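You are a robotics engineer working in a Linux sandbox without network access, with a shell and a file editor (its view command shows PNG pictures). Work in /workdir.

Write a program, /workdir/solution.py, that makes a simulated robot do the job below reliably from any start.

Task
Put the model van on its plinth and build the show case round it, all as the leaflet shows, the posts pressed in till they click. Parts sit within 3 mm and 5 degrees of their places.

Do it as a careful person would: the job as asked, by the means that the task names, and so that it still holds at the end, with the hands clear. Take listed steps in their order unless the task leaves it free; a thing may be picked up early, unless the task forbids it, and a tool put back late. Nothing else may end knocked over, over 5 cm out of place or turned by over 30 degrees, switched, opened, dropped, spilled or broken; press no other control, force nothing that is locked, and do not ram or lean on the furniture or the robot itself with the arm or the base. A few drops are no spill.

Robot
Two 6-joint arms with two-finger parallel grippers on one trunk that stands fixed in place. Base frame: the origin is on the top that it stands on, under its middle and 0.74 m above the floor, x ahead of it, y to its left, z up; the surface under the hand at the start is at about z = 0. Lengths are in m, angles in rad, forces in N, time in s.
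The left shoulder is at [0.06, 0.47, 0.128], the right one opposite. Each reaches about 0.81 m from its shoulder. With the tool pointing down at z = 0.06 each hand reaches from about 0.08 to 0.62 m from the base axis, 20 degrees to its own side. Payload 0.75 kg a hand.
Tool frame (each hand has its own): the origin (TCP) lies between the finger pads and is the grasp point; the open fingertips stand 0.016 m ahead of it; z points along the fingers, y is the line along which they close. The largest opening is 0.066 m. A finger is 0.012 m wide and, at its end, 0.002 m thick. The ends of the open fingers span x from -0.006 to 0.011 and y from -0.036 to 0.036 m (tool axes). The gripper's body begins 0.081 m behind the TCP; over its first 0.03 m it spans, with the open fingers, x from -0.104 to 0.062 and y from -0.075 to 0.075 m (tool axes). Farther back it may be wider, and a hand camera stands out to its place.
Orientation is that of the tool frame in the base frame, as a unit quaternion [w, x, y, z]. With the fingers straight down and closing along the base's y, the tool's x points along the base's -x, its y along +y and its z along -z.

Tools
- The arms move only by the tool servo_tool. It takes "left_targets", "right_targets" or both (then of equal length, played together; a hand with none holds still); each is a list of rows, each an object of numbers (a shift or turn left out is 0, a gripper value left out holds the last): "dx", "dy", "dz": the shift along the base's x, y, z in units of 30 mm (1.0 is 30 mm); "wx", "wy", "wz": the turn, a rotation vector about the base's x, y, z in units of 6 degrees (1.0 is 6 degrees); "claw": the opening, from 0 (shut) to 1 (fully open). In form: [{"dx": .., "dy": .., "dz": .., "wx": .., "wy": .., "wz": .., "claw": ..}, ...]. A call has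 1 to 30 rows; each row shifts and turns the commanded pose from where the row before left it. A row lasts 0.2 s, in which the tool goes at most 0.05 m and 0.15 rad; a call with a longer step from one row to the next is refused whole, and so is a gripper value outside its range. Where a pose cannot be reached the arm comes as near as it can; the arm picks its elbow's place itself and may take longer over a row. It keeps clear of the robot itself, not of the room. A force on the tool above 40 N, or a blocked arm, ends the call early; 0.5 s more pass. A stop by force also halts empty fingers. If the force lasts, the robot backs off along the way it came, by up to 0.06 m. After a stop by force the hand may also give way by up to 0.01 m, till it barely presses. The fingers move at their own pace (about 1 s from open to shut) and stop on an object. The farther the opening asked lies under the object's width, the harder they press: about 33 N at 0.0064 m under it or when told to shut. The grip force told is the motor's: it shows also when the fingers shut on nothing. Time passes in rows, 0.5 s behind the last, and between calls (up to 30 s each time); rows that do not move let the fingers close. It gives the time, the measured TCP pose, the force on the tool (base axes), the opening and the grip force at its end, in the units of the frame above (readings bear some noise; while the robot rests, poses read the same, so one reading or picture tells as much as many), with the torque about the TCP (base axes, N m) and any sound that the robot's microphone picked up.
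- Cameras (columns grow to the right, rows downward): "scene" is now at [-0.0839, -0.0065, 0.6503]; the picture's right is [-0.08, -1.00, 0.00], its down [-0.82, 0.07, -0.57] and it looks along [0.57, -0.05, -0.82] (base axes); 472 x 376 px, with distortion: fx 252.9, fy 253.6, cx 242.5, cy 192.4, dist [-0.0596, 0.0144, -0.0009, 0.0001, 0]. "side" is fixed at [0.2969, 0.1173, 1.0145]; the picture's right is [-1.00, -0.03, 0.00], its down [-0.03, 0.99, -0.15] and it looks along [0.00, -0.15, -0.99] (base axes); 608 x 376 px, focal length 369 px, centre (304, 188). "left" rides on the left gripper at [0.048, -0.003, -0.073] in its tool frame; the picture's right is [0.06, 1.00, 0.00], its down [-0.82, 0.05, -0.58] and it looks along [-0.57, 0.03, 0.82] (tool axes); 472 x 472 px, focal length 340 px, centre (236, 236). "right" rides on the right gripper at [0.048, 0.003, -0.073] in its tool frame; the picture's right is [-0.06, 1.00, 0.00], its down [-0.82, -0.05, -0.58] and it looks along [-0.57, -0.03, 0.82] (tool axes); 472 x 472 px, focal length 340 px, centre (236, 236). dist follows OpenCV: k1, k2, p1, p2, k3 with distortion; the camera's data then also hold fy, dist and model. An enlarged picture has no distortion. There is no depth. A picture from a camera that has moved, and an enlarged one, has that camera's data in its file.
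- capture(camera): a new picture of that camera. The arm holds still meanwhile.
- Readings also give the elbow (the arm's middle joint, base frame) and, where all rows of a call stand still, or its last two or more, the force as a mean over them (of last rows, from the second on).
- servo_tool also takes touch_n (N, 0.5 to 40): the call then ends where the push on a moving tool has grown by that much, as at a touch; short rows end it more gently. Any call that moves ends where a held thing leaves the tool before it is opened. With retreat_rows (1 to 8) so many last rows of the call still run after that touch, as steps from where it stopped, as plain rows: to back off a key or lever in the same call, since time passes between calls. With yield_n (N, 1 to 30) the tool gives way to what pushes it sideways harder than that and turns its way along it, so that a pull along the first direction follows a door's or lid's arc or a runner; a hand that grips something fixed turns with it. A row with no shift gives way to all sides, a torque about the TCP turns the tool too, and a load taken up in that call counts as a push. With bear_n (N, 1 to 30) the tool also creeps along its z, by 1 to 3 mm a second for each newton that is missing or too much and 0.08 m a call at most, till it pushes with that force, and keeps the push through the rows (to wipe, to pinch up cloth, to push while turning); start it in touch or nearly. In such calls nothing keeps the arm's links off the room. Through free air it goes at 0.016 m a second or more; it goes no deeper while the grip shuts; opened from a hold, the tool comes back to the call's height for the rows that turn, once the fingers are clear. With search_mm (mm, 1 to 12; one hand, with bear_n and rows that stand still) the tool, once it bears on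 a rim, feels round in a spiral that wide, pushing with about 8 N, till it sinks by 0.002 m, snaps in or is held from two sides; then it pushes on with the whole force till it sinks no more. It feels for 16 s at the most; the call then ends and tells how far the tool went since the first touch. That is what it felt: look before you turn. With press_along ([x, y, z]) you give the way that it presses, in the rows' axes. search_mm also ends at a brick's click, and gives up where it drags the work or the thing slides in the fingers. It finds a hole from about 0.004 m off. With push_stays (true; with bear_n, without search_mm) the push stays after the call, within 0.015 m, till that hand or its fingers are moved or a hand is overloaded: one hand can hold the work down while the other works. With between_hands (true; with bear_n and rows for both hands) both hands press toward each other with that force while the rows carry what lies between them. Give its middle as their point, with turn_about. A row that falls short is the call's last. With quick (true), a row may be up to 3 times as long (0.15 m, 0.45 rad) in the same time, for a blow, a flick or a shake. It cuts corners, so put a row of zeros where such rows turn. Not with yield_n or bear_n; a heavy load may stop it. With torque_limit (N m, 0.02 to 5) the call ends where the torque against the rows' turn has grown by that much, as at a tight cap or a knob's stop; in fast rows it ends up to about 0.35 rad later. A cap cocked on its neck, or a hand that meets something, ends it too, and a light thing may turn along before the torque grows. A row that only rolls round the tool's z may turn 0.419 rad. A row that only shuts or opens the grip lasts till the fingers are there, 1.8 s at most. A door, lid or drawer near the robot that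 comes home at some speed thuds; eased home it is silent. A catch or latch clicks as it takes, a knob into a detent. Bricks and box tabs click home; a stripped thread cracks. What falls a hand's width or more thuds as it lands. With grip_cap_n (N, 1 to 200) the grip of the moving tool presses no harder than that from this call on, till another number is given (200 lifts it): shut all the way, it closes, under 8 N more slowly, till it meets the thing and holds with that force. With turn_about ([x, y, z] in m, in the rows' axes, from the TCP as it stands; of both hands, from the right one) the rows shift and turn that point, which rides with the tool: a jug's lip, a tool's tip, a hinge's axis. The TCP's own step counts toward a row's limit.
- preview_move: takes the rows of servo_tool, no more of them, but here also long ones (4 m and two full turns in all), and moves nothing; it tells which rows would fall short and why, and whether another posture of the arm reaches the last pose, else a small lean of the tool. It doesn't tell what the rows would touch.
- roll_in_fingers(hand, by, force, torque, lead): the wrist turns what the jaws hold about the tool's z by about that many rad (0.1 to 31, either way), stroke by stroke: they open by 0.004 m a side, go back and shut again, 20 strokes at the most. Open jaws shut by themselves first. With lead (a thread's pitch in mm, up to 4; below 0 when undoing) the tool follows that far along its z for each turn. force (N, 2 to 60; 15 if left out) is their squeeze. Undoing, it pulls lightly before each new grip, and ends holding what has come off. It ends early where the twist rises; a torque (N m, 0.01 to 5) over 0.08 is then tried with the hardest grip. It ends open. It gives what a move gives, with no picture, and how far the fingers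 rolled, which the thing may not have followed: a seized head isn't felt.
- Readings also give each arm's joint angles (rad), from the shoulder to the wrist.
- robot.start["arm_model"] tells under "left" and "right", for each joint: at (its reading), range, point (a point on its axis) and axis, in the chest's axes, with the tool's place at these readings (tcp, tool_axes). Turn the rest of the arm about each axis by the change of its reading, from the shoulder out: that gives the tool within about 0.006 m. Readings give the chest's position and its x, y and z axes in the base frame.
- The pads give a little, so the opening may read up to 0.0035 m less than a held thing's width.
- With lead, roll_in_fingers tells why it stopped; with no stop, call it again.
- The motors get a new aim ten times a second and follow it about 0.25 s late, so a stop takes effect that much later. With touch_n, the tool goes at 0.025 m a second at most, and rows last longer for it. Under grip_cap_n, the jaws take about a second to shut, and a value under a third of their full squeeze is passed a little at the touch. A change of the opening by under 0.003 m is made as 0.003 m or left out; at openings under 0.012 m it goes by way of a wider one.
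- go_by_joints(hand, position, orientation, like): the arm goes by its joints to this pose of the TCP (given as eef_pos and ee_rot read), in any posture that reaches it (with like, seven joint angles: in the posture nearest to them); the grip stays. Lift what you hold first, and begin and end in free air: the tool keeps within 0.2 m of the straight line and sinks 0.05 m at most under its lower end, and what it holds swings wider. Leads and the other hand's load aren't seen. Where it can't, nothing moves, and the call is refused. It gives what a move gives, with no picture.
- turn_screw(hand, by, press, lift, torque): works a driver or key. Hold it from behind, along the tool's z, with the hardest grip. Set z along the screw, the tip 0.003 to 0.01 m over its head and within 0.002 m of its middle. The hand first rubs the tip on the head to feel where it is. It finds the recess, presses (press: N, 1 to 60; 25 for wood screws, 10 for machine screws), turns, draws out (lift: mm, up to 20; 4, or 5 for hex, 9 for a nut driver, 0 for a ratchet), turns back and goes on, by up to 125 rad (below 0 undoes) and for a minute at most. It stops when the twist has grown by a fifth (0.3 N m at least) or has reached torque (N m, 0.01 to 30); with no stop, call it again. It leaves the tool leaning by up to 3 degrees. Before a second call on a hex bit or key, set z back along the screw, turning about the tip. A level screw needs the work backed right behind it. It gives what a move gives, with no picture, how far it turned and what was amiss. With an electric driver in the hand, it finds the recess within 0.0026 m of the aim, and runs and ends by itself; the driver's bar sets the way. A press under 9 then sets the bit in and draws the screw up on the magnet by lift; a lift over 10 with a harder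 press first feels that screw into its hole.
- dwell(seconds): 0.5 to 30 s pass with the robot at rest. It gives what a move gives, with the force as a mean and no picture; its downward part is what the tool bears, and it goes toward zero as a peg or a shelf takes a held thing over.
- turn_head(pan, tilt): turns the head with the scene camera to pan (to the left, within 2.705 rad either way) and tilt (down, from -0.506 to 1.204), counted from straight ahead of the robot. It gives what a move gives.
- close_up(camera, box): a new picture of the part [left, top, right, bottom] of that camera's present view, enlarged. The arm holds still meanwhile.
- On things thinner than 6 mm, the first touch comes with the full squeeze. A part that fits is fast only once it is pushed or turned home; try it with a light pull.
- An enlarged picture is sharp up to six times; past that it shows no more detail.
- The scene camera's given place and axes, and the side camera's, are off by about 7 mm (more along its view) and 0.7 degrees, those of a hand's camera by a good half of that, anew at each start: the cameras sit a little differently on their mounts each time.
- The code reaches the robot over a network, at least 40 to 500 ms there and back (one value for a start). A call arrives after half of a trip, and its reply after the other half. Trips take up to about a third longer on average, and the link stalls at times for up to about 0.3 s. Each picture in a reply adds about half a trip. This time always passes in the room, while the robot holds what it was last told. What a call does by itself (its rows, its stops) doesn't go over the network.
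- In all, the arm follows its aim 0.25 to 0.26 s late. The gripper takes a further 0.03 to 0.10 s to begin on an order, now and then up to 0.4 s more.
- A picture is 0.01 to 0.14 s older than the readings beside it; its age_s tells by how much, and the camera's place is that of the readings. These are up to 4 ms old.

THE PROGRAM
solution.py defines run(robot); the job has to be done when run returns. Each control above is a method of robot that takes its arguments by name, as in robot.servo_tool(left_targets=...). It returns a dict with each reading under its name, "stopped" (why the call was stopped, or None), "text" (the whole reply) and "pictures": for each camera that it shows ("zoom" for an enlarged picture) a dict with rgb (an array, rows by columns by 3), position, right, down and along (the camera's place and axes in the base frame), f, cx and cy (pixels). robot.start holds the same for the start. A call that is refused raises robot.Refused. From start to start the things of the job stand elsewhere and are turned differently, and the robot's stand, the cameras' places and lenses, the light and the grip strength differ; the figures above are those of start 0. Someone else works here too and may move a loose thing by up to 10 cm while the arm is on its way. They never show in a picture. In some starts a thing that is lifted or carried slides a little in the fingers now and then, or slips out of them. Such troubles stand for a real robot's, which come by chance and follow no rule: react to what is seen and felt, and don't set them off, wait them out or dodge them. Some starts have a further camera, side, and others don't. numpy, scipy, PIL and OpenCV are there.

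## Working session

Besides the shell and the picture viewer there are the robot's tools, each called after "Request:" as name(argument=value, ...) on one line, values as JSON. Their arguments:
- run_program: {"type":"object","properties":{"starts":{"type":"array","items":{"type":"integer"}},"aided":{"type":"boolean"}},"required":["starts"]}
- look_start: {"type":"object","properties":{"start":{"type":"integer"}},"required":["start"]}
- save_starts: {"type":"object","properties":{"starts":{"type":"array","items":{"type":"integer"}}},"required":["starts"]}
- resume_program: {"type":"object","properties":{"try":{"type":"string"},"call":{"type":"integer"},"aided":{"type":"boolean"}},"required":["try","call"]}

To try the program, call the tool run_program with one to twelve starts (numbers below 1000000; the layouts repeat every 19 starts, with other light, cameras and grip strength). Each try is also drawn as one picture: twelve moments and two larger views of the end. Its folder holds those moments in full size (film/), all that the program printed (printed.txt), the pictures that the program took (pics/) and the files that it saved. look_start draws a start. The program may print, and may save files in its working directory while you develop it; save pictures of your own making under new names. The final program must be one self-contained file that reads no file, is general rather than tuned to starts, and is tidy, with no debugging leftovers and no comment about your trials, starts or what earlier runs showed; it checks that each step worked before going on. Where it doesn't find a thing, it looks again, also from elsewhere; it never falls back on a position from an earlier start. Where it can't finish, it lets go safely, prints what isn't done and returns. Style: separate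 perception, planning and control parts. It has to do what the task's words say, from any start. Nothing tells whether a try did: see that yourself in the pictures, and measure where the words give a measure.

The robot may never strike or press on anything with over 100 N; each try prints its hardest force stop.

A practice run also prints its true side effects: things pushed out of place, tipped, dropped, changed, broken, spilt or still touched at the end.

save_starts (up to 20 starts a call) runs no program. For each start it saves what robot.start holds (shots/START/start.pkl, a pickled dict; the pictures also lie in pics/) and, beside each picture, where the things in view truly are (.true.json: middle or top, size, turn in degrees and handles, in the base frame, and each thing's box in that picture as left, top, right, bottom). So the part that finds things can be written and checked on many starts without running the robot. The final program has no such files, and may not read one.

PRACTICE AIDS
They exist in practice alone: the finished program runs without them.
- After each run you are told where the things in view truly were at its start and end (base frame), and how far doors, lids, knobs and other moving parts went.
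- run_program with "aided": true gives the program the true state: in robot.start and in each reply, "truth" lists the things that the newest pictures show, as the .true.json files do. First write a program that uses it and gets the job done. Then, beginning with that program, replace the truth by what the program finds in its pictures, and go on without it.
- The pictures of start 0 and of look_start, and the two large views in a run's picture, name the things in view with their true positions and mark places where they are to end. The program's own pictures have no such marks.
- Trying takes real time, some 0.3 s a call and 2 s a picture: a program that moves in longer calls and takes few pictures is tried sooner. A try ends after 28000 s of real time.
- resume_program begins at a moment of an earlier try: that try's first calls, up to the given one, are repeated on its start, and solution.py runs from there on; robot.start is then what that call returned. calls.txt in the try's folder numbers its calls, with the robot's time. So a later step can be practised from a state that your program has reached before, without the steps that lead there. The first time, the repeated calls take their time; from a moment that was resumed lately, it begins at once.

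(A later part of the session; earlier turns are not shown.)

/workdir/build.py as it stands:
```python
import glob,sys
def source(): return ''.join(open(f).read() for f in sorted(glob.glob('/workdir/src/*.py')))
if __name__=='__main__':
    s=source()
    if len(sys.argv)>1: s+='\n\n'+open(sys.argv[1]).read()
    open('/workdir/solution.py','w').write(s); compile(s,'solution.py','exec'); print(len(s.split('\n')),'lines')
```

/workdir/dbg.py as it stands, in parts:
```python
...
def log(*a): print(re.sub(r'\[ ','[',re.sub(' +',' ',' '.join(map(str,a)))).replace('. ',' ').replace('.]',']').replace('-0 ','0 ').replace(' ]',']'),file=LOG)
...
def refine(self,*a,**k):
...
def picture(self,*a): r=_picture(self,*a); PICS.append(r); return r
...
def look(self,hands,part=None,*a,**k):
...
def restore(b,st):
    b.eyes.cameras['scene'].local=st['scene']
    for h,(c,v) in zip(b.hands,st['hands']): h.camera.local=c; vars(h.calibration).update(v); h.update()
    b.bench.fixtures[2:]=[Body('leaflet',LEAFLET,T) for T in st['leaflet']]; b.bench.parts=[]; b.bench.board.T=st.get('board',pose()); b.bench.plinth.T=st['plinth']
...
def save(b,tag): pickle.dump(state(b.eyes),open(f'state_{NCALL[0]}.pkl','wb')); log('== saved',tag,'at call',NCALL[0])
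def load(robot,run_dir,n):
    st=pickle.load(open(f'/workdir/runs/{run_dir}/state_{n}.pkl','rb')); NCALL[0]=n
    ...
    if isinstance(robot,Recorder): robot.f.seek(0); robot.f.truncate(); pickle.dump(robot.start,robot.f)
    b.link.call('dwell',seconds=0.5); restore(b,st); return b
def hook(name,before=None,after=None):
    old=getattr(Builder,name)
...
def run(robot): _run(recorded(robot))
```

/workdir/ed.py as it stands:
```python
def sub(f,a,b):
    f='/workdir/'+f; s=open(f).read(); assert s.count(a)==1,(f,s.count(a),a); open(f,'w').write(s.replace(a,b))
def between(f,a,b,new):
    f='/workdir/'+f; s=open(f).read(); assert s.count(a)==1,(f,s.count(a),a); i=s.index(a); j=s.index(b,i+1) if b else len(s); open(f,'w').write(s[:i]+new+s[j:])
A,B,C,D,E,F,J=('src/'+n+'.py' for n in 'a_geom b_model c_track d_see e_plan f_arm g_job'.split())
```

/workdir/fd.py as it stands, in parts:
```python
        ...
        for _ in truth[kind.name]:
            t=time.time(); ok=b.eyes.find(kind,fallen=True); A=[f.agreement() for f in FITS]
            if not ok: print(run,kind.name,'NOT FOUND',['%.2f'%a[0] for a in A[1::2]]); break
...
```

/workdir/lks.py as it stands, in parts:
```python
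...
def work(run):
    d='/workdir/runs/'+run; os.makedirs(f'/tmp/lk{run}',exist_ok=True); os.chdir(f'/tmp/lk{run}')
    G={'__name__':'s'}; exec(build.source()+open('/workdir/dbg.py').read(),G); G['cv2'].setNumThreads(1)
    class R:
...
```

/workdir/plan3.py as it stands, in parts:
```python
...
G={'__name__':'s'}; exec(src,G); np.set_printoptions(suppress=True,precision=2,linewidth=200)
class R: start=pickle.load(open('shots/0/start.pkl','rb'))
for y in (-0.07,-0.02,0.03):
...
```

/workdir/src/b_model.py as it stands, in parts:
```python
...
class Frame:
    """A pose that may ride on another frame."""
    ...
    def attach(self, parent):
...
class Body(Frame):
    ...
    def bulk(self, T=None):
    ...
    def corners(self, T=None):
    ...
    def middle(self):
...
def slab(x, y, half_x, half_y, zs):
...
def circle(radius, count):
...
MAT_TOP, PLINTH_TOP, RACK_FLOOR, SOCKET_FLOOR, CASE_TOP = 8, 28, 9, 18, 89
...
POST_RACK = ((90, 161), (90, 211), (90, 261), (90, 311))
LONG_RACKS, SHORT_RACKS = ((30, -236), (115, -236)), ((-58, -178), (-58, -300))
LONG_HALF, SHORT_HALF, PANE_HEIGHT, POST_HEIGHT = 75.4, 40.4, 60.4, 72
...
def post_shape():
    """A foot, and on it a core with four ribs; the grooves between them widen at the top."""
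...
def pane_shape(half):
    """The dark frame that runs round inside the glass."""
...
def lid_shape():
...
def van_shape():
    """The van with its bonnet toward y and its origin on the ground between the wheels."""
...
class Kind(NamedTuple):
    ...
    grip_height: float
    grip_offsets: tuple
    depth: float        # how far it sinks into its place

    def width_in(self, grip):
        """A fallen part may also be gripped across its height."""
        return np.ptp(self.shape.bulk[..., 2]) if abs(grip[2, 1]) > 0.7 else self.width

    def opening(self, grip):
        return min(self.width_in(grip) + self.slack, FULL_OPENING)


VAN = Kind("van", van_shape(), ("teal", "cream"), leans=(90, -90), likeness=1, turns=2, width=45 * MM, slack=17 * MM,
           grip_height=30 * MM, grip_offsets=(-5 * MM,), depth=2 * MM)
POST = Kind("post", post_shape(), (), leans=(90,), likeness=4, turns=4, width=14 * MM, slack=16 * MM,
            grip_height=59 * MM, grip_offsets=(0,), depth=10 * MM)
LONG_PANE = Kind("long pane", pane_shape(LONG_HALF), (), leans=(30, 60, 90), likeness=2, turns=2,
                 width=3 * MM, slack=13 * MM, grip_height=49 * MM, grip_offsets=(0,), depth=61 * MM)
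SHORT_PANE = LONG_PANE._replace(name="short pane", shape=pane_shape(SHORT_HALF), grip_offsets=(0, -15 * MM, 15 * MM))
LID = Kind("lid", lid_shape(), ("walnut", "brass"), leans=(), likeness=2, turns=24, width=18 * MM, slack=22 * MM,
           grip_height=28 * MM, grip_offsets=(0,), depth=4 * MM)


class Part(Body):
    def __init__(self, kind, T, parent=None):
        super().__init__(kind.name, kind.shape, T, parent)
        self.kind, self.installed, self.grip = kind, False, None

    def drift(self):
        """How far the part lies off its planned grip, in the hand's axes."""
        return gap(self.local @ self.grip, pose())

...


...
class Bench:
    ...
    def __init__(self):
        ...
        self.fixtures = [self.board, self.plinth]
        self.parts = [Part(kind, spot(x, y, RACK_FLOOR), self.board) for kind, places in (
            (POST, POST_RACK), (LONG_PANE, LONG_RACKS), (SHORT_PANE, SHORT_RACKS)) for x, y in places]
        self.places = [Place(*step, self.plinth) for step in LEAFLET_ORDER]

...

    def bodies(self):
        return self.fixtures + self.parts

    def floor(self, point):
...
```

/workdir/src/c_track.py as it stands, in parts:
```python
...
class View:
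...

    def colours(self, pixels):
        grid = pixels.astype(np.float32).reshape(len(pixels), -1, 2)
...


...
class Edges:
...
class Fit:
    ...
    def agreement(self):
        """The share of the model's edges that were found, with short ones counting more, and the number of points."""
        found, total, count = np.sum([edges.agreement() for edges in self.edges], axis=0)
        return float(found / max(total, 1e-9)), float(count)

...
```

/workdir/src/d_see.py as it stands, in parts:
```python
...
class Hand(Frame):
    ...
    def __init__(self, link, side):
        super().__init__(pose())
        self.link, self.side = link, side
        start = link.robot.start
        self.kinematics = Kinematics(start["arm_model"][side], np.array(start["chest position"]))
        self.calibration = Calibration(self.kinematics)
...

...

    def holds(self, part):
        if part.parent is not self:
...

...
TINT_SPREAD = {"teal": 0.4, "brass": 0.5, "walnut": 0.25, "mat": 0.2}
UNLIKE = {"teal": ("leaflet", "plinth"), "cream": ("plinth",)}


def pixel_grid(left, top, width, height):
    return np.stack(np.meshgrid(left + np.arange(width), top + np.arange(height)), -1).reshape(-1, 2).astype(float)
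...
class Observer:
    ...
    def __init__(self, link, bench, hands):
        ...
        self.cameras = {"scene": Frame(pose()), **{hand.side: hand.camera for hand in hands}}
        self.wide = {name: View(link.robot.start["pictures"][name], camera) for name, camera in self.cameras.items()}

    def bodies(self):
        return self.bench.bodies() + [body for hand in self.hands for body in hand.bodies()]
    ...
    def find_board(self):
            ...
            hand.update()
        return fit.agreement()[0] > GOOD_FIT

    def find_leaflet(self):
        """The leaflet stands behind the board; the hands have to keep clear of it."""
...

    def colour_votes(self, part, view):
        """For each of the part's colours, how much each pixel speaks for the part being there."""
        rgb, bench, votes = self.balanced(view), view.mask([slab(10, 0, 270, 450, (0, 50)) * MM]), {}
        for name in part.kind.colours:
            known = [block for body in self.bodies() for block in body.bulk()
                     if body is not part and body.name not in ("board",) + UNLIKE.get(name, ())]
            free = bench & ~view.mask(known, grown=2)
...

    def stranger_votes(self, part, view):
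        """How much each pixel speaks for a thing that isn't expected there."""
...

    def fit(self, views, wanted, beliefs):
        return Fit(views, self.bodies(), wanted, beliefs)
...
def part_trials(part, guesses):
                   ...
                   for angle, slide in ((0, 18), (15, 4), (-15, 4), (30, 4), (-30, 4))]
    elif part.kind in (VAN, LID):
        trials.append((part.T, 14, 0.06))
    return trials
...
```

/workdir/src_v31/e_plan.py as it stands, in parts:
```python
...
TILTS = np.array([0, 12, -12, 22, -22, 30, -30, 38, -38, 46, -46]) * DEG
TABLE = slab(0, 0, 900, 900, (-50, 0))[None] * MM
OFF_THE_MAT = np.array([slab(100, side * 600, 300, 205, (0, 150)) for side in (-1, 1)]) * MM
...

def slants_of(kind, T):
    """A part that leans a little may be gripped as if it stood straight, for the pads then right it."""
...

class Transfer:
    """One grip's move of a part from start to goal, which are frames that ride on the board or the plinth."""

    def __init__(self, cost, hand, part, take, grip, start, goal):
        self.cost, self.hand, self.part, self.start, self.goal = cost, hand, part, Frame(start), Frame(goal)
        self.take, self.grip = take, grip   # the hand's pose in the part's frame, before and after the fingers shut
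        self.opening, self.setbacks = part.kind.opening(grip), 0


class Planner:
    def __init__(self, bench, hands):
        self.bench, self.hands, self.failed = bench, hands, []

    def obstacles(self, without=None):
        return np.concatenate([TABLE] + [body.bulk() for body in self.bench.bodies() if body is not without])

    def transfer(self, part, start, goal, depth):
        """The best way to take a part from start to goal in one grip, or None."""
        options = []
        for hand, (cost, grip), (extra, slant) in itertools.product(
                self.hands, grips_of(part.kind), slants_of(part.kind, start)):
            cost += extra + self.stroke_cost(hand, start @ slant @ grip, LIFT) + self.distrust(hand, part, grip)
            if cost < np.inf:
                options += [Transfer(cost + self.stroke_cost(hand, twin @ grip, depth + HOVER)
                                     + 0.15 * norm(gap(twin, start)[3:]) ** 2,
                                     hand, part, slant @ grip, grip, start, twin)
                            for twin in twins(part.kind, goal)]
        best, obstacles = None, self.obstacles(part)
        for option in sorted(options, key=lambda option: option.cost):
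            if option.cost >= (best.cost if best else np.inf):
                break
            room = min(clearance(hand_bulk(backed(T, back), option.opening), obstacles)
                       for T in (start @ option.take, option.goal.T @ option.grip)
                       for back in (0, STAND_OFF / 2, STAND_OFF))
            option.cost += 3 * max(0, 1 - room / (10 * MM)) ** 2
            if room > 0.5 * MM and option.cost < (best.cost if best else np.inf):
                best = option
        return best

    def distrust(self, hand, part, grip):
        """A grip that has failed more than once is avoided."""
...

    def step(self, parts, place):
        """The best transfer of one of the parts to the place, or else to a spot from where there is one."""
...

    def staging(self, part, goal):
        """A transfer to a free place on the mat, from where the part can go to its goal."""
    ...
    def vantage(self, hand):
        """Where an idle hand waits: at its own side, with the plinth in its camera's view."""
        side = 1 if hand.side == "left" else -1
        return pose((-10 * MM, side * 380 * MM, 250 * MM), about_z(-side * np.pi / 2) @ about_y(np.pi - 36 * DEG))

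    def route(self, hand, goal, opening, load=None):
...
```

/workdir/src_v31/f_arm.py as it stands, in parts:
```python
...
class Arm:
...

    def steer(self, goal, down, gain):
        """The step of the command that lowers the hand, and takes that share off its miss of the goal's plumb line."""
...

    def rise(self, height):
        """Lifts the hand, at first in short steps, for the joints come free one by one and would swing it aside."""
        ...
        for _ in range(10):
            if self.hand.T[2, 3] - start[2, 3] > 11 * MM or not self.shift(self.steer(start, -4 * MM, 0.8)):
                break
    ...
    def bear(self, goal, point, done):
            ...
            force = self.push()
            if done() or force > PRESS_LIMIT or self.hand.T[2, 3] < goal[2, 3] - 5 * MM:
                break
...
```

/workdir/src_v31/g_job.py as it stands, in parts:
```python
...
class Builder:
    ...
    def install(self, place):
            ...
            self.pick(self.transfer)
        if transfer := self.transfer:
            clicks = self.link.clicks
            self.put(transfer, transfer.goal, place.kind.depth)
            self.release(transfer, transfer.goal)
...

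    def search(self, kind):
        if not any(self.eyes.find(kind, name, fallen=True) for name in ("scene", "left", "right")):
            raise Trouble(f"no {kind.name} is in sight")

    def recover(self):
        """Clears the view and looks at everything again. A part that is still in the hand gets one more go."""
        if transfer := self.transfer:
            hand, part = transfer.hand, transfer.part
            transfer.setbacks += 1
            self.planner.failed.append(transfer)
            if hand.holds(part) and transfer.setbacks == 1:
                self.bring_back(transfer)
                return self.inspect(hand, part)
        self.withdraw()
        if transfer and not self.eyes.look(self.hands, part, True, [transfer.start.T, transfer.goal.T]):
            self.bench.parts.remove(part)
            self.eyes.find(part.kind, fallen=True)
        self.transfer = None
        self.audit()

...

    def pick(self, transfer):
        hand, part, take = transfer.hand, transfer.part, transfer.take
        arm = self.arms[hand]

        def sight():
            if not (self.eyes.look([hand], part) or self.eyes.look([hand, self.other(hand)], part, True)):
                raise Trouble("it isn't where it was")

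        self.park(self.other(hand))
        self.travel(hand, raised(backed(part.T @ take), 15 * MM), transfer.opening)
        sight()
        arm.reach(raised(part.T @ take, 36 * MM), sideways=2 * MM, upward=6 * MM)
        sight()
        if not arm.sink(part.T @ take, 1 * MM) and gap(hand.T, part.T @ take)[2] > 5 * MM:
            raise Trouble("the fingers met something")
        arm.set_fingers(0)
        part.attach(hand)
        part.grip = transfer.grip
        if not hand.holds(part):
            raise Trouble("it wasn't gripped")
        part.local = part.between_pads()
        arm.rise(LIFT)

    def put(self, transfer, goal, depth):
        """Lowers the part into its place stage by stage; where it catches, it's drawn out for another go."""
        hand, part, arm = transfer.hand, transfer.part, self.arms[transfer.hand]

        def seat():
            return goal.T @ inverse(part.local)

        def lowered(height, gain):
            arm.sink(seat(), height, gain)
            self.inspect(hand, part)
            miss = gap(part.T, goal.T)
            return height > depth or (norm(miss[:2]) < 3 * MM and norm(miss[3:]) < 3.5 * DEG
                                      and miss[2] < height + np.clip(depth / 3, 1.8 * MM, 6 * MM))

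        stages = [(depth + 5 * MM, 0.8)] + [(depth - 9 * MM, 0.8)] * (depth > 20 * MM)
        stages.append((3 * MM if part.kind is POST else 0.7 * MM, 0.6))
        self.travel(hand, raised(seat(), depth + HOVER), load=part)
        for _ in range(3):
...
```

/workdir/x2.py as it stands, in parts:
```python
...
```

```bash
cd /workdir && cat > gate.py <<'EOF'
import re,glob,numpy as np,sys,pickle,build,collections
G={'__name__':'s'}; exec(build.source(),G)
st=pickle.load(open('shots/0/start.pkl','rb')); print(np.round(st['arm_model']['left']['range'],2).tolist())
S=collections.defaultdict(list)
for f in sorted(glob.glob('/workdir/runs/03[12]*/o.txt')):
    kind=None
    for l in open(f):
        if l.startswith('PICK'): kind=l.split()[1]; n=0
        if l.startswith(('PRESS','END','RECO')): kind=None
        m=re.search(r'^(#\d+).* off\[([^\]]*)\]',l)
        if m and kind:
            n+=1; p=np.array(m.group(2).split(),float)
            if n==2: S[kind].append((np.hypot(*p[:2]),np.linalg.norm(p[3:]),p[2],f[18:-6]+m.group(1)))
for k,v in S.items():
    a=np.array([x[:3] for x in v]); print(k,len(v),'side',np.percentile(a[:,0],[50,90,98,100]).round(1),'ang',np.percentile(a[:,1],[50,90,100]).round(1),'z',np.percentile(a[:,2],[0,10,50,100]).round(1),max(v)[3])
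Q=[]
for f in sorted(glob.glob('/workdir/runs/03[12]*/looks.pkl')):
    start=pickle.load(open(f.replace('looks','rec'),'rb')); fh=open(f,'rb'); lo=9
    while True:
        try: L=pickle.load(fh)
        except EOFError: break
        s=pickle.loads(L['state']); side=L['hands'][0]
        q=G['Kinematics'](start['arm_model'][side],np.array(start['chest position'])).solve(s['tools'][side]); Q.append(q); lo=min(lo,q[2])
    print(f[18:-10],round(lo,2),end='; ')
Q=np.array(Q); print(); print(Q.min(0).round(2),Q.max(0).round(2))
EOF
python gate.py
```

```text
[[-3.05, 3.05], [-1.82, 1.22], [0.0, 0.0], [0.03, 3.11], [-3.05, 3.05], [-1.83, 2.2], [-3.05, 3.05]]
van 31 side [0.9 2.3 3.3 4.2] ang [0.4 0.9 1.2] z [1.6 3.4 5.5 7.4] start132#12
post 96 side [1.1 2.  2.3 3. ] ang [0.7 1.3 2.6] z [ 9.  10.6 12.8 15.3] start121#18
long 48 side [0.8 1.3 2.2 2.6] ang [0.4 0.7 0.8] z [59.4 61.  64.2 66.2] start142#88
short 49 side [ 0.9  1.6  2.9 12.6] ang [0.4 0.9 1.4] z [56.1 61.4 64.6 65.7] start138#68
lid 22 side [0.7 1.4 2.1 2.1] ang [0.3 0.6 2.1] z [1.5 3.7 6.8 8.6] start125#88
start121 0.67; start122 0.39; start123 0.32; start124 0.38; start125 0.41; start126 0.71; start127 0.47; start128 0.45; start129 0.44; start130 0.5; start131 0.07; start132 0.4; start132 0.38; start133 0.4; start134 0.46; start135 0.61; start136 0.43; start137 0.47; start138 0.0; start139 0.57; start140 0.68; start141 0.36; start142 0.08; start143 0.38; 
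[-1.36 -0.18  0.   -0.93  0.48 -2.65] [1.32 1.25 2.3  1.13 1.96 2.62]
```

```bash
cd /workdir && cat > /tmp/e1.py <<'EOF'
from ed import *
sub(E,'''    def step(self, parts, place):''','''    def still_works(self, transfer):
        """Whether the hand can bring the part to its goal the way it lies in the fingers by now."""
        hand, part = transfer.hand, transfer.part
        seat = transfer.goal.T @ inverse(part.local)
        elbows = [hand.calibration.joints(T)[2] for T in (seat, raised(seat, part.kind.depth + HOVER))]
        return min(elbows) > 0.15 and clearance(hand_bulk(seat, hand.read("opening")), self.obstacles(part)) > -2 * MM

    def step(self, parts, place):''')
sub(J,"if hand.holds(part) and transfer.setbacks == 1:","if hand.holds(part) and transfer.setbacks == 1 and self.planner.still_works(transfer):")
sub(J,'''            return height > depth or (norm(miss[:2]) < 3 * MM and norm(miss[3:]) < 3.5 * DEG
                                      and miss[2] < height + np.clip(depth / 3, 1.8 * MM, 6 * MM))
''','''            if height > depth:
                return norm(miss[:2]) < 4.5 * MM
            return (norm(miss[:2]) < 3 * MM and norm(miss[3:]) < 3.5 * DEG
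                    and miss[2] < height + np.clip(depth / 3, 1.8 * MM, 6 * MM))
''')
sub(J,'''            self.inspect(hand, part)
            arm.reach(raised(seat(), depth + HOVER), sideways''','''            self.inspect(hand, part)
            if goal is transfer.goal and not self.planner.still_works(transfer):
                raise Trouble("it has slid too far in the fingers")
            arm.reach(raised(seat(), depth + HOVER), sideways''')
EOF
PYTHONPATH=. python /tmp/e1.py; cat /tmp/v.py; time python fd.py | cut -c1-170
```

```text
import sys; sys.path.insert(0,'/workdir')
from fd import *
rows=[]
for run in('027_start117','028_start116'):
    b=setup(run); p=Part(LONG_PANE,pose()); b.bench.parts.append(p); v=b.eyes.view('scene',slab(10,0,200,420,(0,))*MM)
    vt=b.eyes.stranger_votes(p,v)['hidden']; im=cv2.resize(v.rgb[:,:,::-1],None,fx=2,fy=2).astype(np.uint8)
    for k,T in enumerate(b.eyes.guesses(p,v,(0,30,60,90))[:5]):
        for a,c in (v.project(apply(T,p.shape.lines[::3]))*2+1).round().astype(int): cv2.line(im,a,c,[(0,255,0),(0,0,255),(255,0,0),(0,255,255),(255,255,0)][k])
    rows+=[im[200:560],cv2.resize(np.repeat(((vt+1)*127).astype(np.uint8)[...,None],3,2),None,fx=2,fy=2)[200:560]]
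cv2.imwrite('/workdir/pics/a.png',np.vstack(rows))
027_start117 post [369. 225.  15.] err [-0.5 -0.3  0.3] lean 90 z [-1.   0.2  0. ] 0.73 0.40 0.87 0.45 0.45 0.70 0.80 0.45 0.66 0.45 4s
027_start117 post [361. 133.  15.] err [ 0.3 -0.1  0.4] lean 90 z [-0.7  0.7  0. ] 0.73 0.43 0.45 0.36 0.42 0.44 0.60 0.44 0.48 0.34 4s
027_start117 post [454.  59.  16.] err [ 1.1 -0.1  0.5] lean 90 z [ 0.7 -0.7  0. ] 0.41 0.44 0.40 0.70 0.76 0.40 0.63 0.42 0.50 0.38 4s
027_start117 post [440. 336.   9.] err [ 10.7   6.8 -12.2] lean 104 z [ 0.1  1.  -0.2] 0.43 0.45 0.63 0.23 0.73 0.39 0.27 0.63 0.34 0.45 4s
027_start117 long pane [ 330. -258.   16.] err [ 0.2 -0.4 -0.3] lean 77 z [1.  0.  0.2] 0.79 0.66 0.30 0.80 0.20 0.61 0.75 0.78 0.79 0.51 7s
027_start117 long pane [ 411. -149.   20.] err [1.9 0.3 0.3] lean 68 z [-0.9  0.3  0.4] 0.40 0.66 0.67 0.64 0.66 0.60 0.26 0.47 0.50 0.34 8s
027_start117 short pane [ 248. -179.   17.] err [ 0.3 -0.4  0.1] lean 77 z [ 1.  -0.2  0.2] 0.74 0.74 0.57 0.74 0.39 0.37 0.32 0.57 0.74 0.75 7s
027_start117 short pane [ 372. -302.   24.] err [ 0.6  0.2 -0.3] lean 81 z [-0.8 -0.6  0.2] 0.89 0.89 0.50 0.52 0.38 0.48 0.50 0.31 0.89 0.45 5s
028_start116 post NOT FOUND ['0.21', '0.20', '0.26', '0.24', '0.28', '0.26', '0.20', '0.30', '0.55', '0.30']
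028_start116 long pane [294. -86.  34.] err [-74.2 218.8  -5.7] lean 87 z [0.2 1.  0.1] 0.66 0.60 0.53 0.21 0.24 0.19 0.29 0.20 0.29 0.24 6s
028_start116 long pane NOT FOUND ['0.21', '0.16', '0.18', '0.33', '0.19', '0.32', '0.25', '0.26', '0.25', '0.30']
028_start116 short pane [ 328. -294.   38.] err [ 1.  -0.2 -1.3] lean 0 z [ 0. -0.  1.] 0.25 0.28 0.26 0.36 0.80 0.29 0.30 0.31 0.27 0.17 6s
028_start116 short pane NOT FOUND ['0.26', '0.22', '0.31', '0.13', '0.31', '0.29', '0.16', '0.19', '0.32', '0.38']
029_start112 post [461. 182.  19.] err [ 3.3  2.  -3.1] lean 95 z [ 0.5 -0.9 -0.1] 0.32 0.33 0.43 0.30 0.37 0.24 0.32 0.47 0.31 0.67 5s
029_start112 post [400. 313.  16.] err [ 4.   3.  -5.7] lean 91 z [-0.8  0.6 -0. ] 0.32 0.29 0.57 0.66 0.36 0.46 0.39 0.42 0.28 0.35 6s
029_start112 post NOT FOUND ['0.32', '0.25', '0.41', '0.25', '0.41', '0.33', '0.44', '0.31', '0.52', '0.34']
029_start112 long pane [388. -95.  29.] err [ 0.1 -1.  -0.8] lean 90 z [1. 0. 0.] 0.91 2s
029_start112 long pane [ 424. -176.   26.] err [ 0.2 -1.  -0.5] lean 54 z [0.8 0.  0.6] 0.22 0.34 0.32 0.38 0.17 0.39 0.20 0.83 0.22 0.83 8s
029_start112 short pane [ 333. -146.   16.] err [ 1.1 -0.7 -0.5] lean 75 z [-0.   1.   0.3] 0.74 0.33 0.35 0.73 0.27 0.36 0.37 0.19 0.41 0.18 7s
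029_start112 short pane [ 281. -199.   39.] err [ 0.7 -0.3 -1. ] lean 0 z [-0. -0.  1.] 0.73 0.33 0.40 0.35 0.41 0.39 0.36 0.37 0.38 0.44 5s
real	1m50.801s
user	3m11.333s
sys	0m0.894s
```

```bash
cd /workdir && cp -r src src_v32 && cat > /tmp/e1.py <<'EOF'
from ed import *
# ---- models
between(B,'    grip_offsets: tuple\n','class Part(Body):','''    grip_offsets: tuple
    side_grip: tuple    # y, z and width of the grip that it's lifted by when it has fallen over
    depth: float        # how far it sinks into its place

    def width_in(self, grip):
        return self.side_grip[2] if abs(grip[2, 1]) > 0.7 else self.width

    def opening(self, grip):
        return min(self.width_in(grip) + self.slack, FULL_OPENING)


def millimetres(*values):
    return tuple(value * MM for value in values)


VAN = Kind("van", van_shape(), ("teal", "cream"), leans=(90, -90), likeness=1, turns=2, width=45 * MM, slack=17 * MM,
           grip_height=30 * MM, grip_offsets=millimetres(-5, -35), side_grip=millimetres(8, 27, 39), depth=2 * MM)
POST = Kind("post", post_shape(), (), leans=(90,), likeness=4, turns=4, width=14 * MM, slack=16 * MM,
            grip_height=59 * MM, grip_offsets=(0,), side_grip=millimetres(0, 12, 14), depth=10 * MM)
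LONG_PANE = Kind("long pane", pane_shape(LONG_HALF), (), leans=(30, 60, 90), likeness=2, turns=2, width=3 * MM,
                 slack=13 * MM, grip_height=49 * MM, grip_offsets=(0,),
                 side_grip=millimetres(48, PANE_HEIGHT / 2, PANE_HEIGHT), depth=61 * MM)
SHORT_PANE = LONG_PANE._replace(name="short pane", shape=pane_shape(SHORT_HALF), grip_offsets=millimetres(0, -15, 15),
                                side_grip=millimetres(30, PANE_HEIGHT / 2, PANE_HEIGHT))
LID = Kind("lid", lid_shape(), ("walnut", "brass"), leans=(), likeness=2, turns=24, width=18 * MM, slack=22 * MM,
           grip_height=28 * MM, grip_offsets=(0,), side_grip=(), depth=4 * MM)


''')
sub(B,'''    def drift(self):''','''    def fallen(self):
        return lean_of(self.T) > 35 * DEG

    def drift(self):''')
sub(B,'''        self.parts = [Part(kind, spot(x, y, RACK_FLOOR), self.board) for kind, places in (
            (POST, POST_RACK), (LONG_PANE, LONG_RACKS), (SHORT_PANE, SHORT_RACKS)) for x, y in places]
''','''        self.slots = [(kind, spot(x, y, RACK_FLOOR)) for kind, places in (
            (POST, POST_RACK), (LONG_PANE, LONG_RACKS), (SHORT_PANE, SHORT_RACKS)) for x, y in places]
        self.parts = [Part(kind, T, self.board) for kind, T in self.slots]
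''')
sub(B,'''    def bodies(self):
        return self.fixtures + self.parts
''','''    def free_slots(self, kind):
        """The poses in the racks and on the plinth in which no part of this kind is known to stand."""
        slots = [self.board.T @ T for each, T in self.slots if each is kind]
        slots += [place.T for place in self.places if place.kind is kind]
        return [T for T in slots if all(norm(gap(T, part.T)[:3]) > 10 * MM for part in self.parts)]

    def bodies(self):
        return self.fixtures + self.parts
''')
# ---- perception
sub(D,'''        self.wide = {name: View(link.robot.start["pictures"][name], camera) for name, camera in self.cameras.items()}
''','''        self.wide = {name: View(link.robot.start["pictures"][name], camera) for name, camera in self.cameras.items()}
        self.first_view = None      # of the whole bench, before anything was moved
''')
sub(D,'''        return fit.agreement()[0] > GOOD_FIT

    def find_leaflet''','''        self.first_view = self.view("scene", WHOLE_BENCH)
        return fit.agreement()[0] > GOOD_FIT

    def find_leaflet''')
sub(D,'''UNLIKE = {''','''WHOLE_BENCH = slab(10, 0, 200, 420, (0,)) * MM
UNLIKE = {''')
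between(D,'    def stranger_votes(self, part, view):','    def fit(self, views','''    def stranger_votes(self, view):
        """How much each pixel speaks for a thing that the model doesn't expect there and that wasn't there at first."""
        fixtures = self.bench.fixtures[:2]
        expected = cast(view, fixtures, pixel_grid(0, 0, *view.size))[2].reshape(view.size[::-1])
        known = [block for body in self.bodies() if body not in fixtures for block in body.bulk()]
        free = view.mask([slab(10, 0, 250, 440, (0, 30)) * MM]) & ~view.mask(known, grown=1)
        colours, change = np.log(view.rgb + 15), np.zeros(expected.shape)
        for material in np.unique(expected[free]):
            inside = free & (expected == material)
            change[inside] = unlikeness(colours[inside] - np.median(colours[inside], axis=0))
        if view.camera is self.first_view.camera:
            since = colours - np.log(self.first_view.rgb + 15)
            change = np.minimum(change, unlikeness(since - np.median(since[free], axis=0)))
        return {"hidden": np.float32(np.where(free, np.clip((change - 0.22) / 0.1, -1, 1), -0.1))}

    def guesses(self, kind, view, leans):
        """Unlike poses in which a part's picture, or without colours its outline, best overlays the votes."""
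        if kind.colours:
            shape, votes = kind.shape, self.colour_votes(kind, view)
        else:
            shape, votes = hidden_shape(*kind.shape.bulk / MM), self.stranger_votes(view)
        size = np.ptp(shape.bulk, axis=(0, 1)).max() * view.f / norm(view.camera.T[:3, 3])
        signs, found, chosen = cv2.GaussianBlur(next(iter(votes.values())).clip(0), (0, 0), size / 6), [], []
        for _ in range(5):
            seed = cv2.minMaxLoc(signs)[3]
            cv2.circle(signs, seed, int(size / 2), 0, -1)
            body = Body(kind.name, shape, pose())
            found += overlay_poses(view, body, [], votes, seed, stances_of(kind, leans), self.bench.floor)
        found.sort(key=lambda guess: -guess[0])
        for score, guess in found:
            if score > 0.4 * found[0][0] and not any(like_poses(kind, guess, T, 20 * MM, 25 * DEG) for T in chosen):
                chosen.append(guess)
        return chosen[:10]

    def find(self, kind, name="scene", lost=False):
        """Searches one camera's view of the bench for a part that may stand anywhere; a lost one may lie, too."""
        view = self.view(name, WHOLE_BENCH if name == "scene" else None)
        guesses = self.guesses(kind, view, (0,) + kind.leans * lost) + self.bench.free_slots(kind) * lost
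        part, best, lean = Part(kind, pose()), (GOOD_FIT, None, None), 12 if lost else 4
        self.bench.parts.append(part)
        for part.T in guesses:
            views = [self.view(each, part.corners(), 25 * MM) for each, wide in self.wide.items()
                     if (lost or each == name) and wide.sees(part.middle())]
            for deviation in (spread(millimetres(5, 5, lean / 2), np.array([lean, lean, 7]) * DEG),
                              spread(2 * MM, 3 * DEG)):
                fit = self.fit(views, [part], [Belief(part, deviation)]).search().refine()
            share, count = fit.agreement()
            if share > best[0] and count > 40:
                best = share, part.T, views
                if share > SURE_FIT or not lost:
                    break
        if best[1] is None:
            self.bench.parts.remove(part)
            return False
        _, part.T, views = best
        over = part.T @ pose(2 * part.shape.middle * UP, about_y(np.pi))
        if kind is POST and grooves_at(views, over) < grooves_at(views, part.T):
            part.T = over
        return True

''')
sub(D,'''    def colour_votes(self, part, view):
        """For each of the part's colours, how much each pixel speaks for the part being there."""''','''    def colour_votes(self, kind, view):
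        """For each of a part's colours, how much each pixel speaks for the part being there."""''')
sub(D,"for name in part.kind.colours:","for name in kind.colours:")
sub(D,'if body is not part and body.name not in ("board",)','if body.name not in ("board",)')
sub(D,'''def pixel_grid(''','''def unlikeness(difference):
    """The size of a difference between colours' logarithms, with shade counting less than tint."""
    return np.hypot(difference.mean(-1), 4 * difference.std(-1))


def pixel_grid(''')
sub(D,"    elif part.kind in (VAN, LID):\n        trials.append","    elif part.parent is None:\n        trials.append")
sub(C,'''    def colours(self, pixels):''','''    def sees(self, point):
        seen = apply(inverse(self.camera.T), point)
        return seen[2] > 20 * MM and self.shows(self.pixels(seen))

    def colours(self, pixels):''')
sub(C,"np.sum([edges.agreement() for edges in self.edges], axis=0)","np.sum([(0, 0, 0)] + [edges.agreement() for edges in self.edges], axis=0)")
# ---- planning
sub(E,'''def slants_of(kind, T):''','''def side_grips_of(kind):
    """Poses of the hand in a fallen part's frame, each with its cost. They leave the usual grips free."""
    along, height, _ = kind.side_grip
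    top, depth = kind.width / 2, min(kind.width - 2 * MM, 18 * MM)
    for k, end, roll, tilt in itertools.product(range(kind.turns), {along, -along}, (0, 180), TILTS[:5]):
        face = pose((0, end, height), about_z(2 * np.pi * k / kind.turns) @ about_y(-np.pi / 2))
        rot = about_z((roll + (0 if kind is POST else 90)) * DEG) @ about_y(tilt)
        yield (tilt / (15 * DEG)) ** 2, face @ pose((0, 0, depth - top), rot) @ pose(-fingertip(tilt))


def slants_of(kind, T):''')
between(E,'class Transfer:','    def distrust','''class Transfer:
    """One grip's move of a part from start to goal, which are frames that ride on the board or the plinth.

    With a taker, the goal lies in the air, where that hand takes the part over.
    """

    def __init__(self, cost, hand, part, take, grip, start, goal, taker=None):
        self.cost, self.hand, self.part, self.start, self.goal = cost, hand, part, Frame(start), Frame(goal)
        self.take, self.grip = take, grip   # the hand's pose in the part's frame, before and after the fingers shut
        self.taker, self.opening, self.setbacks = taker, part.kind.opening(grip), 0


def cheapest(transfers):
    return min(filter(None, transfers), key=lambda transfer: transfer.cost, default=None)


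class Planner:
    def __init__(self, bench, hands):
        self.bench, self.hands, self.failed = bench, hands, []

    def obstacles(self, without=None):
        return np.concatenate([TABLE] + [body.bulk() for body in self.bench.bodies() if body is not without])

    def transfer(self, part, start, goal, depth, giver=None):
        """The best way to take a part from start to goal in one grip, or None. A giver's transfer holds it out."""
        options, hands = [], [giver.taker] if giver else self.hands
        for hand, (cost, grip), (extra, slant) in itertools.product(
                hands, grips_of(part.kind), slants_of(part.kind, start)):
            cost += extra + self.stroke_cost(hand, start @ slant @ grip, LIFT) + self.distrust(hand, part, grip)
            if cost < np.inf:
                options += [Transfer(cost + self.stroke_cost(hand, twin @ grip, depth + HOVER)
                                     + 0.15 * norm(gap(twin, start)[3:]) ** 2,
                                     hand, part, slant @ grip, grip, start, twin)
                            for twin in twins(part.kind, goal)]
        best, obstacles = None, self.obstacles(part)
        at_start = np.concatenate([obstacles, hand_bulk(start @ giver.grip, giver.opening)]) if giver else obstacles
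        for option in sorted(options, key=lambda option: option.cost):
            if option.cost >= (best.cost if best else np.inf):
                break
            option.cost += max(cramping(start @ option.take, option.opening, at_start),
                               cramping(option.goal.T @ option.grip, option.opening, obstacles))
            best = cheapest([best, option]) if option.cost < np.inf else best
        return best

''')
sub(E,'''class Transfer:''','''def cramping(T, opening, obstacles):
    """The cost of the little room that a hand has on its way to a pose; infinite if it has none."""
    room = min(clearance(hand_bulk(backed(T, back), opening), obstacles) for back in (0, STAND_OFF / 2, STAND_OFF))
    return 3 * max(0, 1 - room / (10 * MM)) ** 2 if room > 0.5 * MM else np.inf


class Transfer:''')
between(E,'    def step(self, parts, place):','    def staging','''    def step(self, parts, place):
        """The best transfer of one of the parts to the place, or else to a spot from where there is one.

        A fallen part comes first, for it may lie in the way.
        """
        standing = [part for part in parts if not part.fallen()]
        best = cheapest(self.handover(part, place) for part in parts if part.fallen() and part.kind.side_grip)
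        if direct := None if best else cheapest(self.transfer(part, part.T, place.T, place.kind.depth) for part in standing):
            best = direct
        elif not best and standing and place.kind in (VAN, LID):
            best = self.staging(standing[0], place.T)
        if best is None:
            raise Trouble("no hand can bring it to its place")
        best.start.attach(self.bench.board)
        best.goal.attach(self.bench.plinth if direct else self.bench.board)
        return best

    def handover(self, part, place):
        """A transfer that lifts a fallen part and holds it out, so that the other hand can take it to its place."""
        lifts, best, obstacles = [], None, self.obstacles(part)
        for hand, (cost, grip) in itertools.product(self.hands, side_grips_of(part.kind)):
            T = part.T @ grip
            cost += self.stroke_cost(hand, T, LIFT) + self.distrust(hand, part, grip)
            if cost < np.inf and T[2, 2] < -0.5:
                lifts.append((cost + cramping(backed(T, 1.5 * MM), part.kind.opening(grip), obstacles), hand, grip))
        for cost, hand, grip in sorted(lifts, key=lambda lift: lift[0])[:8]:
            taker = self.hands[1 - self.hands.index(hand)]
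            for yaw, lean, roll in itertools.product((0, -25, 25), (45, 60, 30), range(0, 360, 90)):
                T = pose(MEETING, about_z((yaw - 90 * hand.sign) * DEG) @ about_y(np.pi - lean * DEG) @ about_z(roll * DEG))
                first = Transfer(cost + self.stroke_cost(hand, T, 0), hand, part, grip, grip, part.T, T @ inverse(grip), taker)
                if first.cost < (best.cost if best else np.inf) and lean_of(first.goal.T) < 70 * DEG:
                    if second := self.transfer(part, first.goal.T, place.T, part.kind.depth, first):
                        first.cost += second.cost
                        best = cheapest([best, first])
        return best

    def takeover(self, giver, place):
        """The transfer of a part that is held out. It can't be put back, so its start is its goal."""
        best = self.transfer(giver.part, giver.part.T, place.T, place.kind.depth, giver)
        if best is None:
            raise Trouble("the other hand can't take it")
        best.goal.attach(self.bench.plinth)
        best.start = best.goal
        return best

''')
sub(E,'''        side = 1 if hand.side == "left" else -1
        return pose((-10 * MM, side * 380 * MM, 250 * MM), about_z(-side * np.pi / 2) @ about_y(np.pi - 36 * DEG))
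''','''        rot = about_z(-hand.sign * np.pi / 2) @ about_y(np.pi - 36 * DEG)
        return pose(millimetres(-10, hand.sign * 380, 250), rot)

    def lookouts(self, hand):
        """Poses from which the hand's camera looks down on its side of the bench, and on the middle."""
        for x, y in ((0, 260), (130, 60), (-90, 60)):
            poses = [pose(millimetres(x, hand.sign * y, 340), about_z(yaw * DEG) @ about_y(np.pi))
                     @ inverse(hand.camera.local) for yaw in range(0, 360, 30)]
            cost, T = min(((posture_cost(hand.calibration.joints(T)), T) for T in poses), key=lambda option: option[0])
            if cost < np.inf:
                yield T
''')
sub(E,"TABLE = slab(","MEETING = millimetres(-50, 0, 190)      # where one hand holds a part out for the other\nTABLE = slab(")
sub(D,"        self.link, self.side = link, side\n","        self.link, self.side, self.sign = link, side, 1 if side == \"left\" else -1\n")
# ---- control
between(F,'    def steer(self, goal, down, gain):','    def rise','''    def steer(self, goal, down, gain, up=UP):
        """The step of the command that lowers the hand, and takes that share off its miss of the goal's plumb line."""
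        plumb = self.correction(shifted(self.hand.T, -down * up))
        return plumb + gain * (self.correction(shifted(goal, (self.height(goal, up) - down) * up)) - plumb)

    def height(self, goal, up=UP):
        return (self.hand.T[:3, 3] - goal[:3, 3]) @ up

    def sink(self, goal, height, gain=0.8, up=UP):
        """Lowers the hand to a height over the goal, keeping it plumb over it. Tells whether it got there.

        Where something holds it up, the strain that has built up is taken back. The way up may be a slanted one.
        """
        strain = np.zeros(6)
        while (above := self.height(goal, up)) > height:
            if -strain[:3] @ up > (4 * MM if self.push() > TOUCH else 30 * MM):
                self.shift(-strain)
                return False
            down = np.clip((above - height) / 3, 2 * MM, 8 * MM)
            before, step = self.hand.read_pose(), self.steer(goal, down, gain, up)
            if not self.shift(step):
                return False
            strain += step - gap(self.hand.read_pose(), before)
            if strain[:3] @ up > 0 or above - self.height(goal, up) > 0.7 * down:
                strain[:] = 0
        return True

''')
sub(F,"if self.hand.T[2, 3] - start[2, 3] > 11 * MM or","if self.height(start) > 11 * MM or")
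sub(F,"self.hand.T[2, 3] < goal[2, 3] - 5 * MM","self.height(goal) < -5 * MM")
sub(J,'''        if transfer := self.transfer:
            clicks = self.link.clicks
''','''        if self.transfer and self.transfer.taker:
            self.hand_over(self.transfer, place)
        if transfer := self.transfer:
            clicks = self.link.clicks
''')
between(J,'    def search(self, kind):','    def recover','''    def search(self, kind):
        """Looks for a missing part with each camera, and then with the hands' cameras from other places."""
        if any(self.eyes.find(kind, name, lost=True) for name in ("scene", "left", "right")):
            return
        for hand in self.hands:
            for T in self.planner.lookouts(hand):
                self.travel(hand, T, FULL_OPENING)
                self.eyes.look([hand])
                if self.eyes.find(kind, hand.side, lost=True):
                    return
            self.park(hand)
        raise Trouble(f"no {kind.name} is in sight")

''')
sub(J,"self.eyes.find(part.kind, fallen=True)","self.search(part.kind)")
sub(J,'''        if transfer and not self.eyes.look(self.hands, part, True, [transfer.start.T, transfer.goal.T]):
            self.bench.parts.remove(part)
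            self.search(part.kind)
        self.transfer = None
''','''        found = not transfer or self.eyes.look(self.hands, part, True, [transfer.start.T, transfer.goal.T])
        self.transfer = None
        if not found:
            self.bench.parts.remove(part)
            self.search(part.kind)
''')
between(J,'    def pick(self, transfer):','    def put(self','''    def pick(self, transfer):
        self.park(self.other(transfer.hand))
        self.grasp(transfer)
        self.arms[transfer.hand].rise(LIFT)

    def grasp(self, transfer):
        """Brings the fingers round the part by sight, and shuts them. A fallen part is taken as low as they get."""
        hand, part, take, arm = transfer.hand, transfer.part, transfer.take, self.arms[transfer.hand]
        up = -(part.T @ take)[:3, 2] if transfer.taker else part.T[:3, 2] if part.parent in self.hands else UP

        def sight():
            if not (self.eyes.look([hand], part) or self.eyes.look([hand, self.other(hand)], part, True)):
                raise Trouble("it isn't where it was")

        self.travel(hand, shifted(backed(part.T @ take), 15 * MM * up), transfer.opening)
        sight()
        arm.reach(shifted(part.T @ take, 36 * MM * up), sideways=2 * MM, upward=6 * MM)
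        sight()
        arm.sink(part.T @ take, (-6 if transfer.taker else 1) * MM, up=up)
        if arm.height(part.T @ take, up) > 5 * MM:
            raise Trouble("the fingers met something")
        arm.set_fingers(0)
        if not hand.feels(part.kind.width_in(transfer.grip)):
            raise Trouble("it wasn't gripped")
        part.attach(hand)
        part.grip = transfer.grip
        part.local = part.between_pads()

    def hand_over(self, giver, place):
        """Holds a fallen part out, for the other hand to take it by its usual grip."""
        hand, part = giver.hand, giver.part
        self.travel(hand, giver.goal.T @ inverse(part.local), load=part)
        self.inspect(hand, part)
        taker = self.planner.takeover(giver, place)
        leaver = taker
        try:
            self.grasp(taker)
            self.transfer, leaver = taker, giver
        finally:
            arm = self.arms[leaver.hand]
            arm.set_fingers(leaver.opening)
            arm.reach(backed(leaver.hand.T), sideways=10 * MM, upward=15 * MM)
            self.park(leaver.hand)

''')
between(D,'    def holds(self, part):','    def bodies','''    def feels(self, width):
        return abs(self.read("opening") - width) < min(4.5 * MM, 0.7 * width)

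    def holds(self, part):
        return part.parent is self and self.feels(part.kind.width_in(part.grip))

''')
EOF
PYTHONPATH=. python /tmp/e1.py && python build.py x2.py && cat > /tmp/e2.py <<'EOF'
from ed import *
sub('dbg.py',"    b.eyes.cameras['scene'].local=st['scene']\n","    b.eyes.cameras['scene'].local=st['scene']\n")
sub('dbg.py',"restore(b,st); return b\n","restore(b,st); b.eyes.first_view=first_view(b,run_dir); return b\n")
sub('dbg.py',"def load(robot,run_dir,n):","""def first_view(b,run_dir):
    f=open(f'/workdir/runs/{run_dir}/rec.pkl','rb'); pickle.load(f); wide=b.eyes.wide['scene']; old=b.link.picture; b.link.picture=lambda c,box:box
    box=[int(e) for e in b.eyes.picture('scene',WHOLE_BENCH)]; del b.link.picture
    for _ in range(40):
        name,a,r=pickle.load(f)
        if name=='close_up' and a['box']==box: return View(r['pictures']['zoom'],wide.camera)
def load(robot,run_dir,n):""")
sub('fd.py',"restore(b,st); return b","restore(b,st); b.eyes.first_view=first_view(b,'025_'+run[4:]); return b")
sub('fd.py',"fallen=True","lost=True")
EOF
PYTHONPATH=. python /tmp/e2.py; time python fd.py | cut -c1-190
```

```text
2064 linesTraceback (most recent call last):
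  File "/workdir/fd.py", line 24, in <module>
    t=time.time(); ok=b.eyes.find(kind,lost=True); A=[f.agreement() for f in FITS]
                      ~~~~~~~~~~~^^^^^^^^^^^^^^^^
  File "<string>", line 2099, in new
  File "<string>", line 1147, in find
  File "<string>", line 1130, in guesses
  File "<string>", line 1121, in stranger_votes
ValueError: operands could not be broadcast together with shapes (377,472,3) (376,472,3) 

real	0m0.792s
user	0m0.850s
sys	0m0.163s
```

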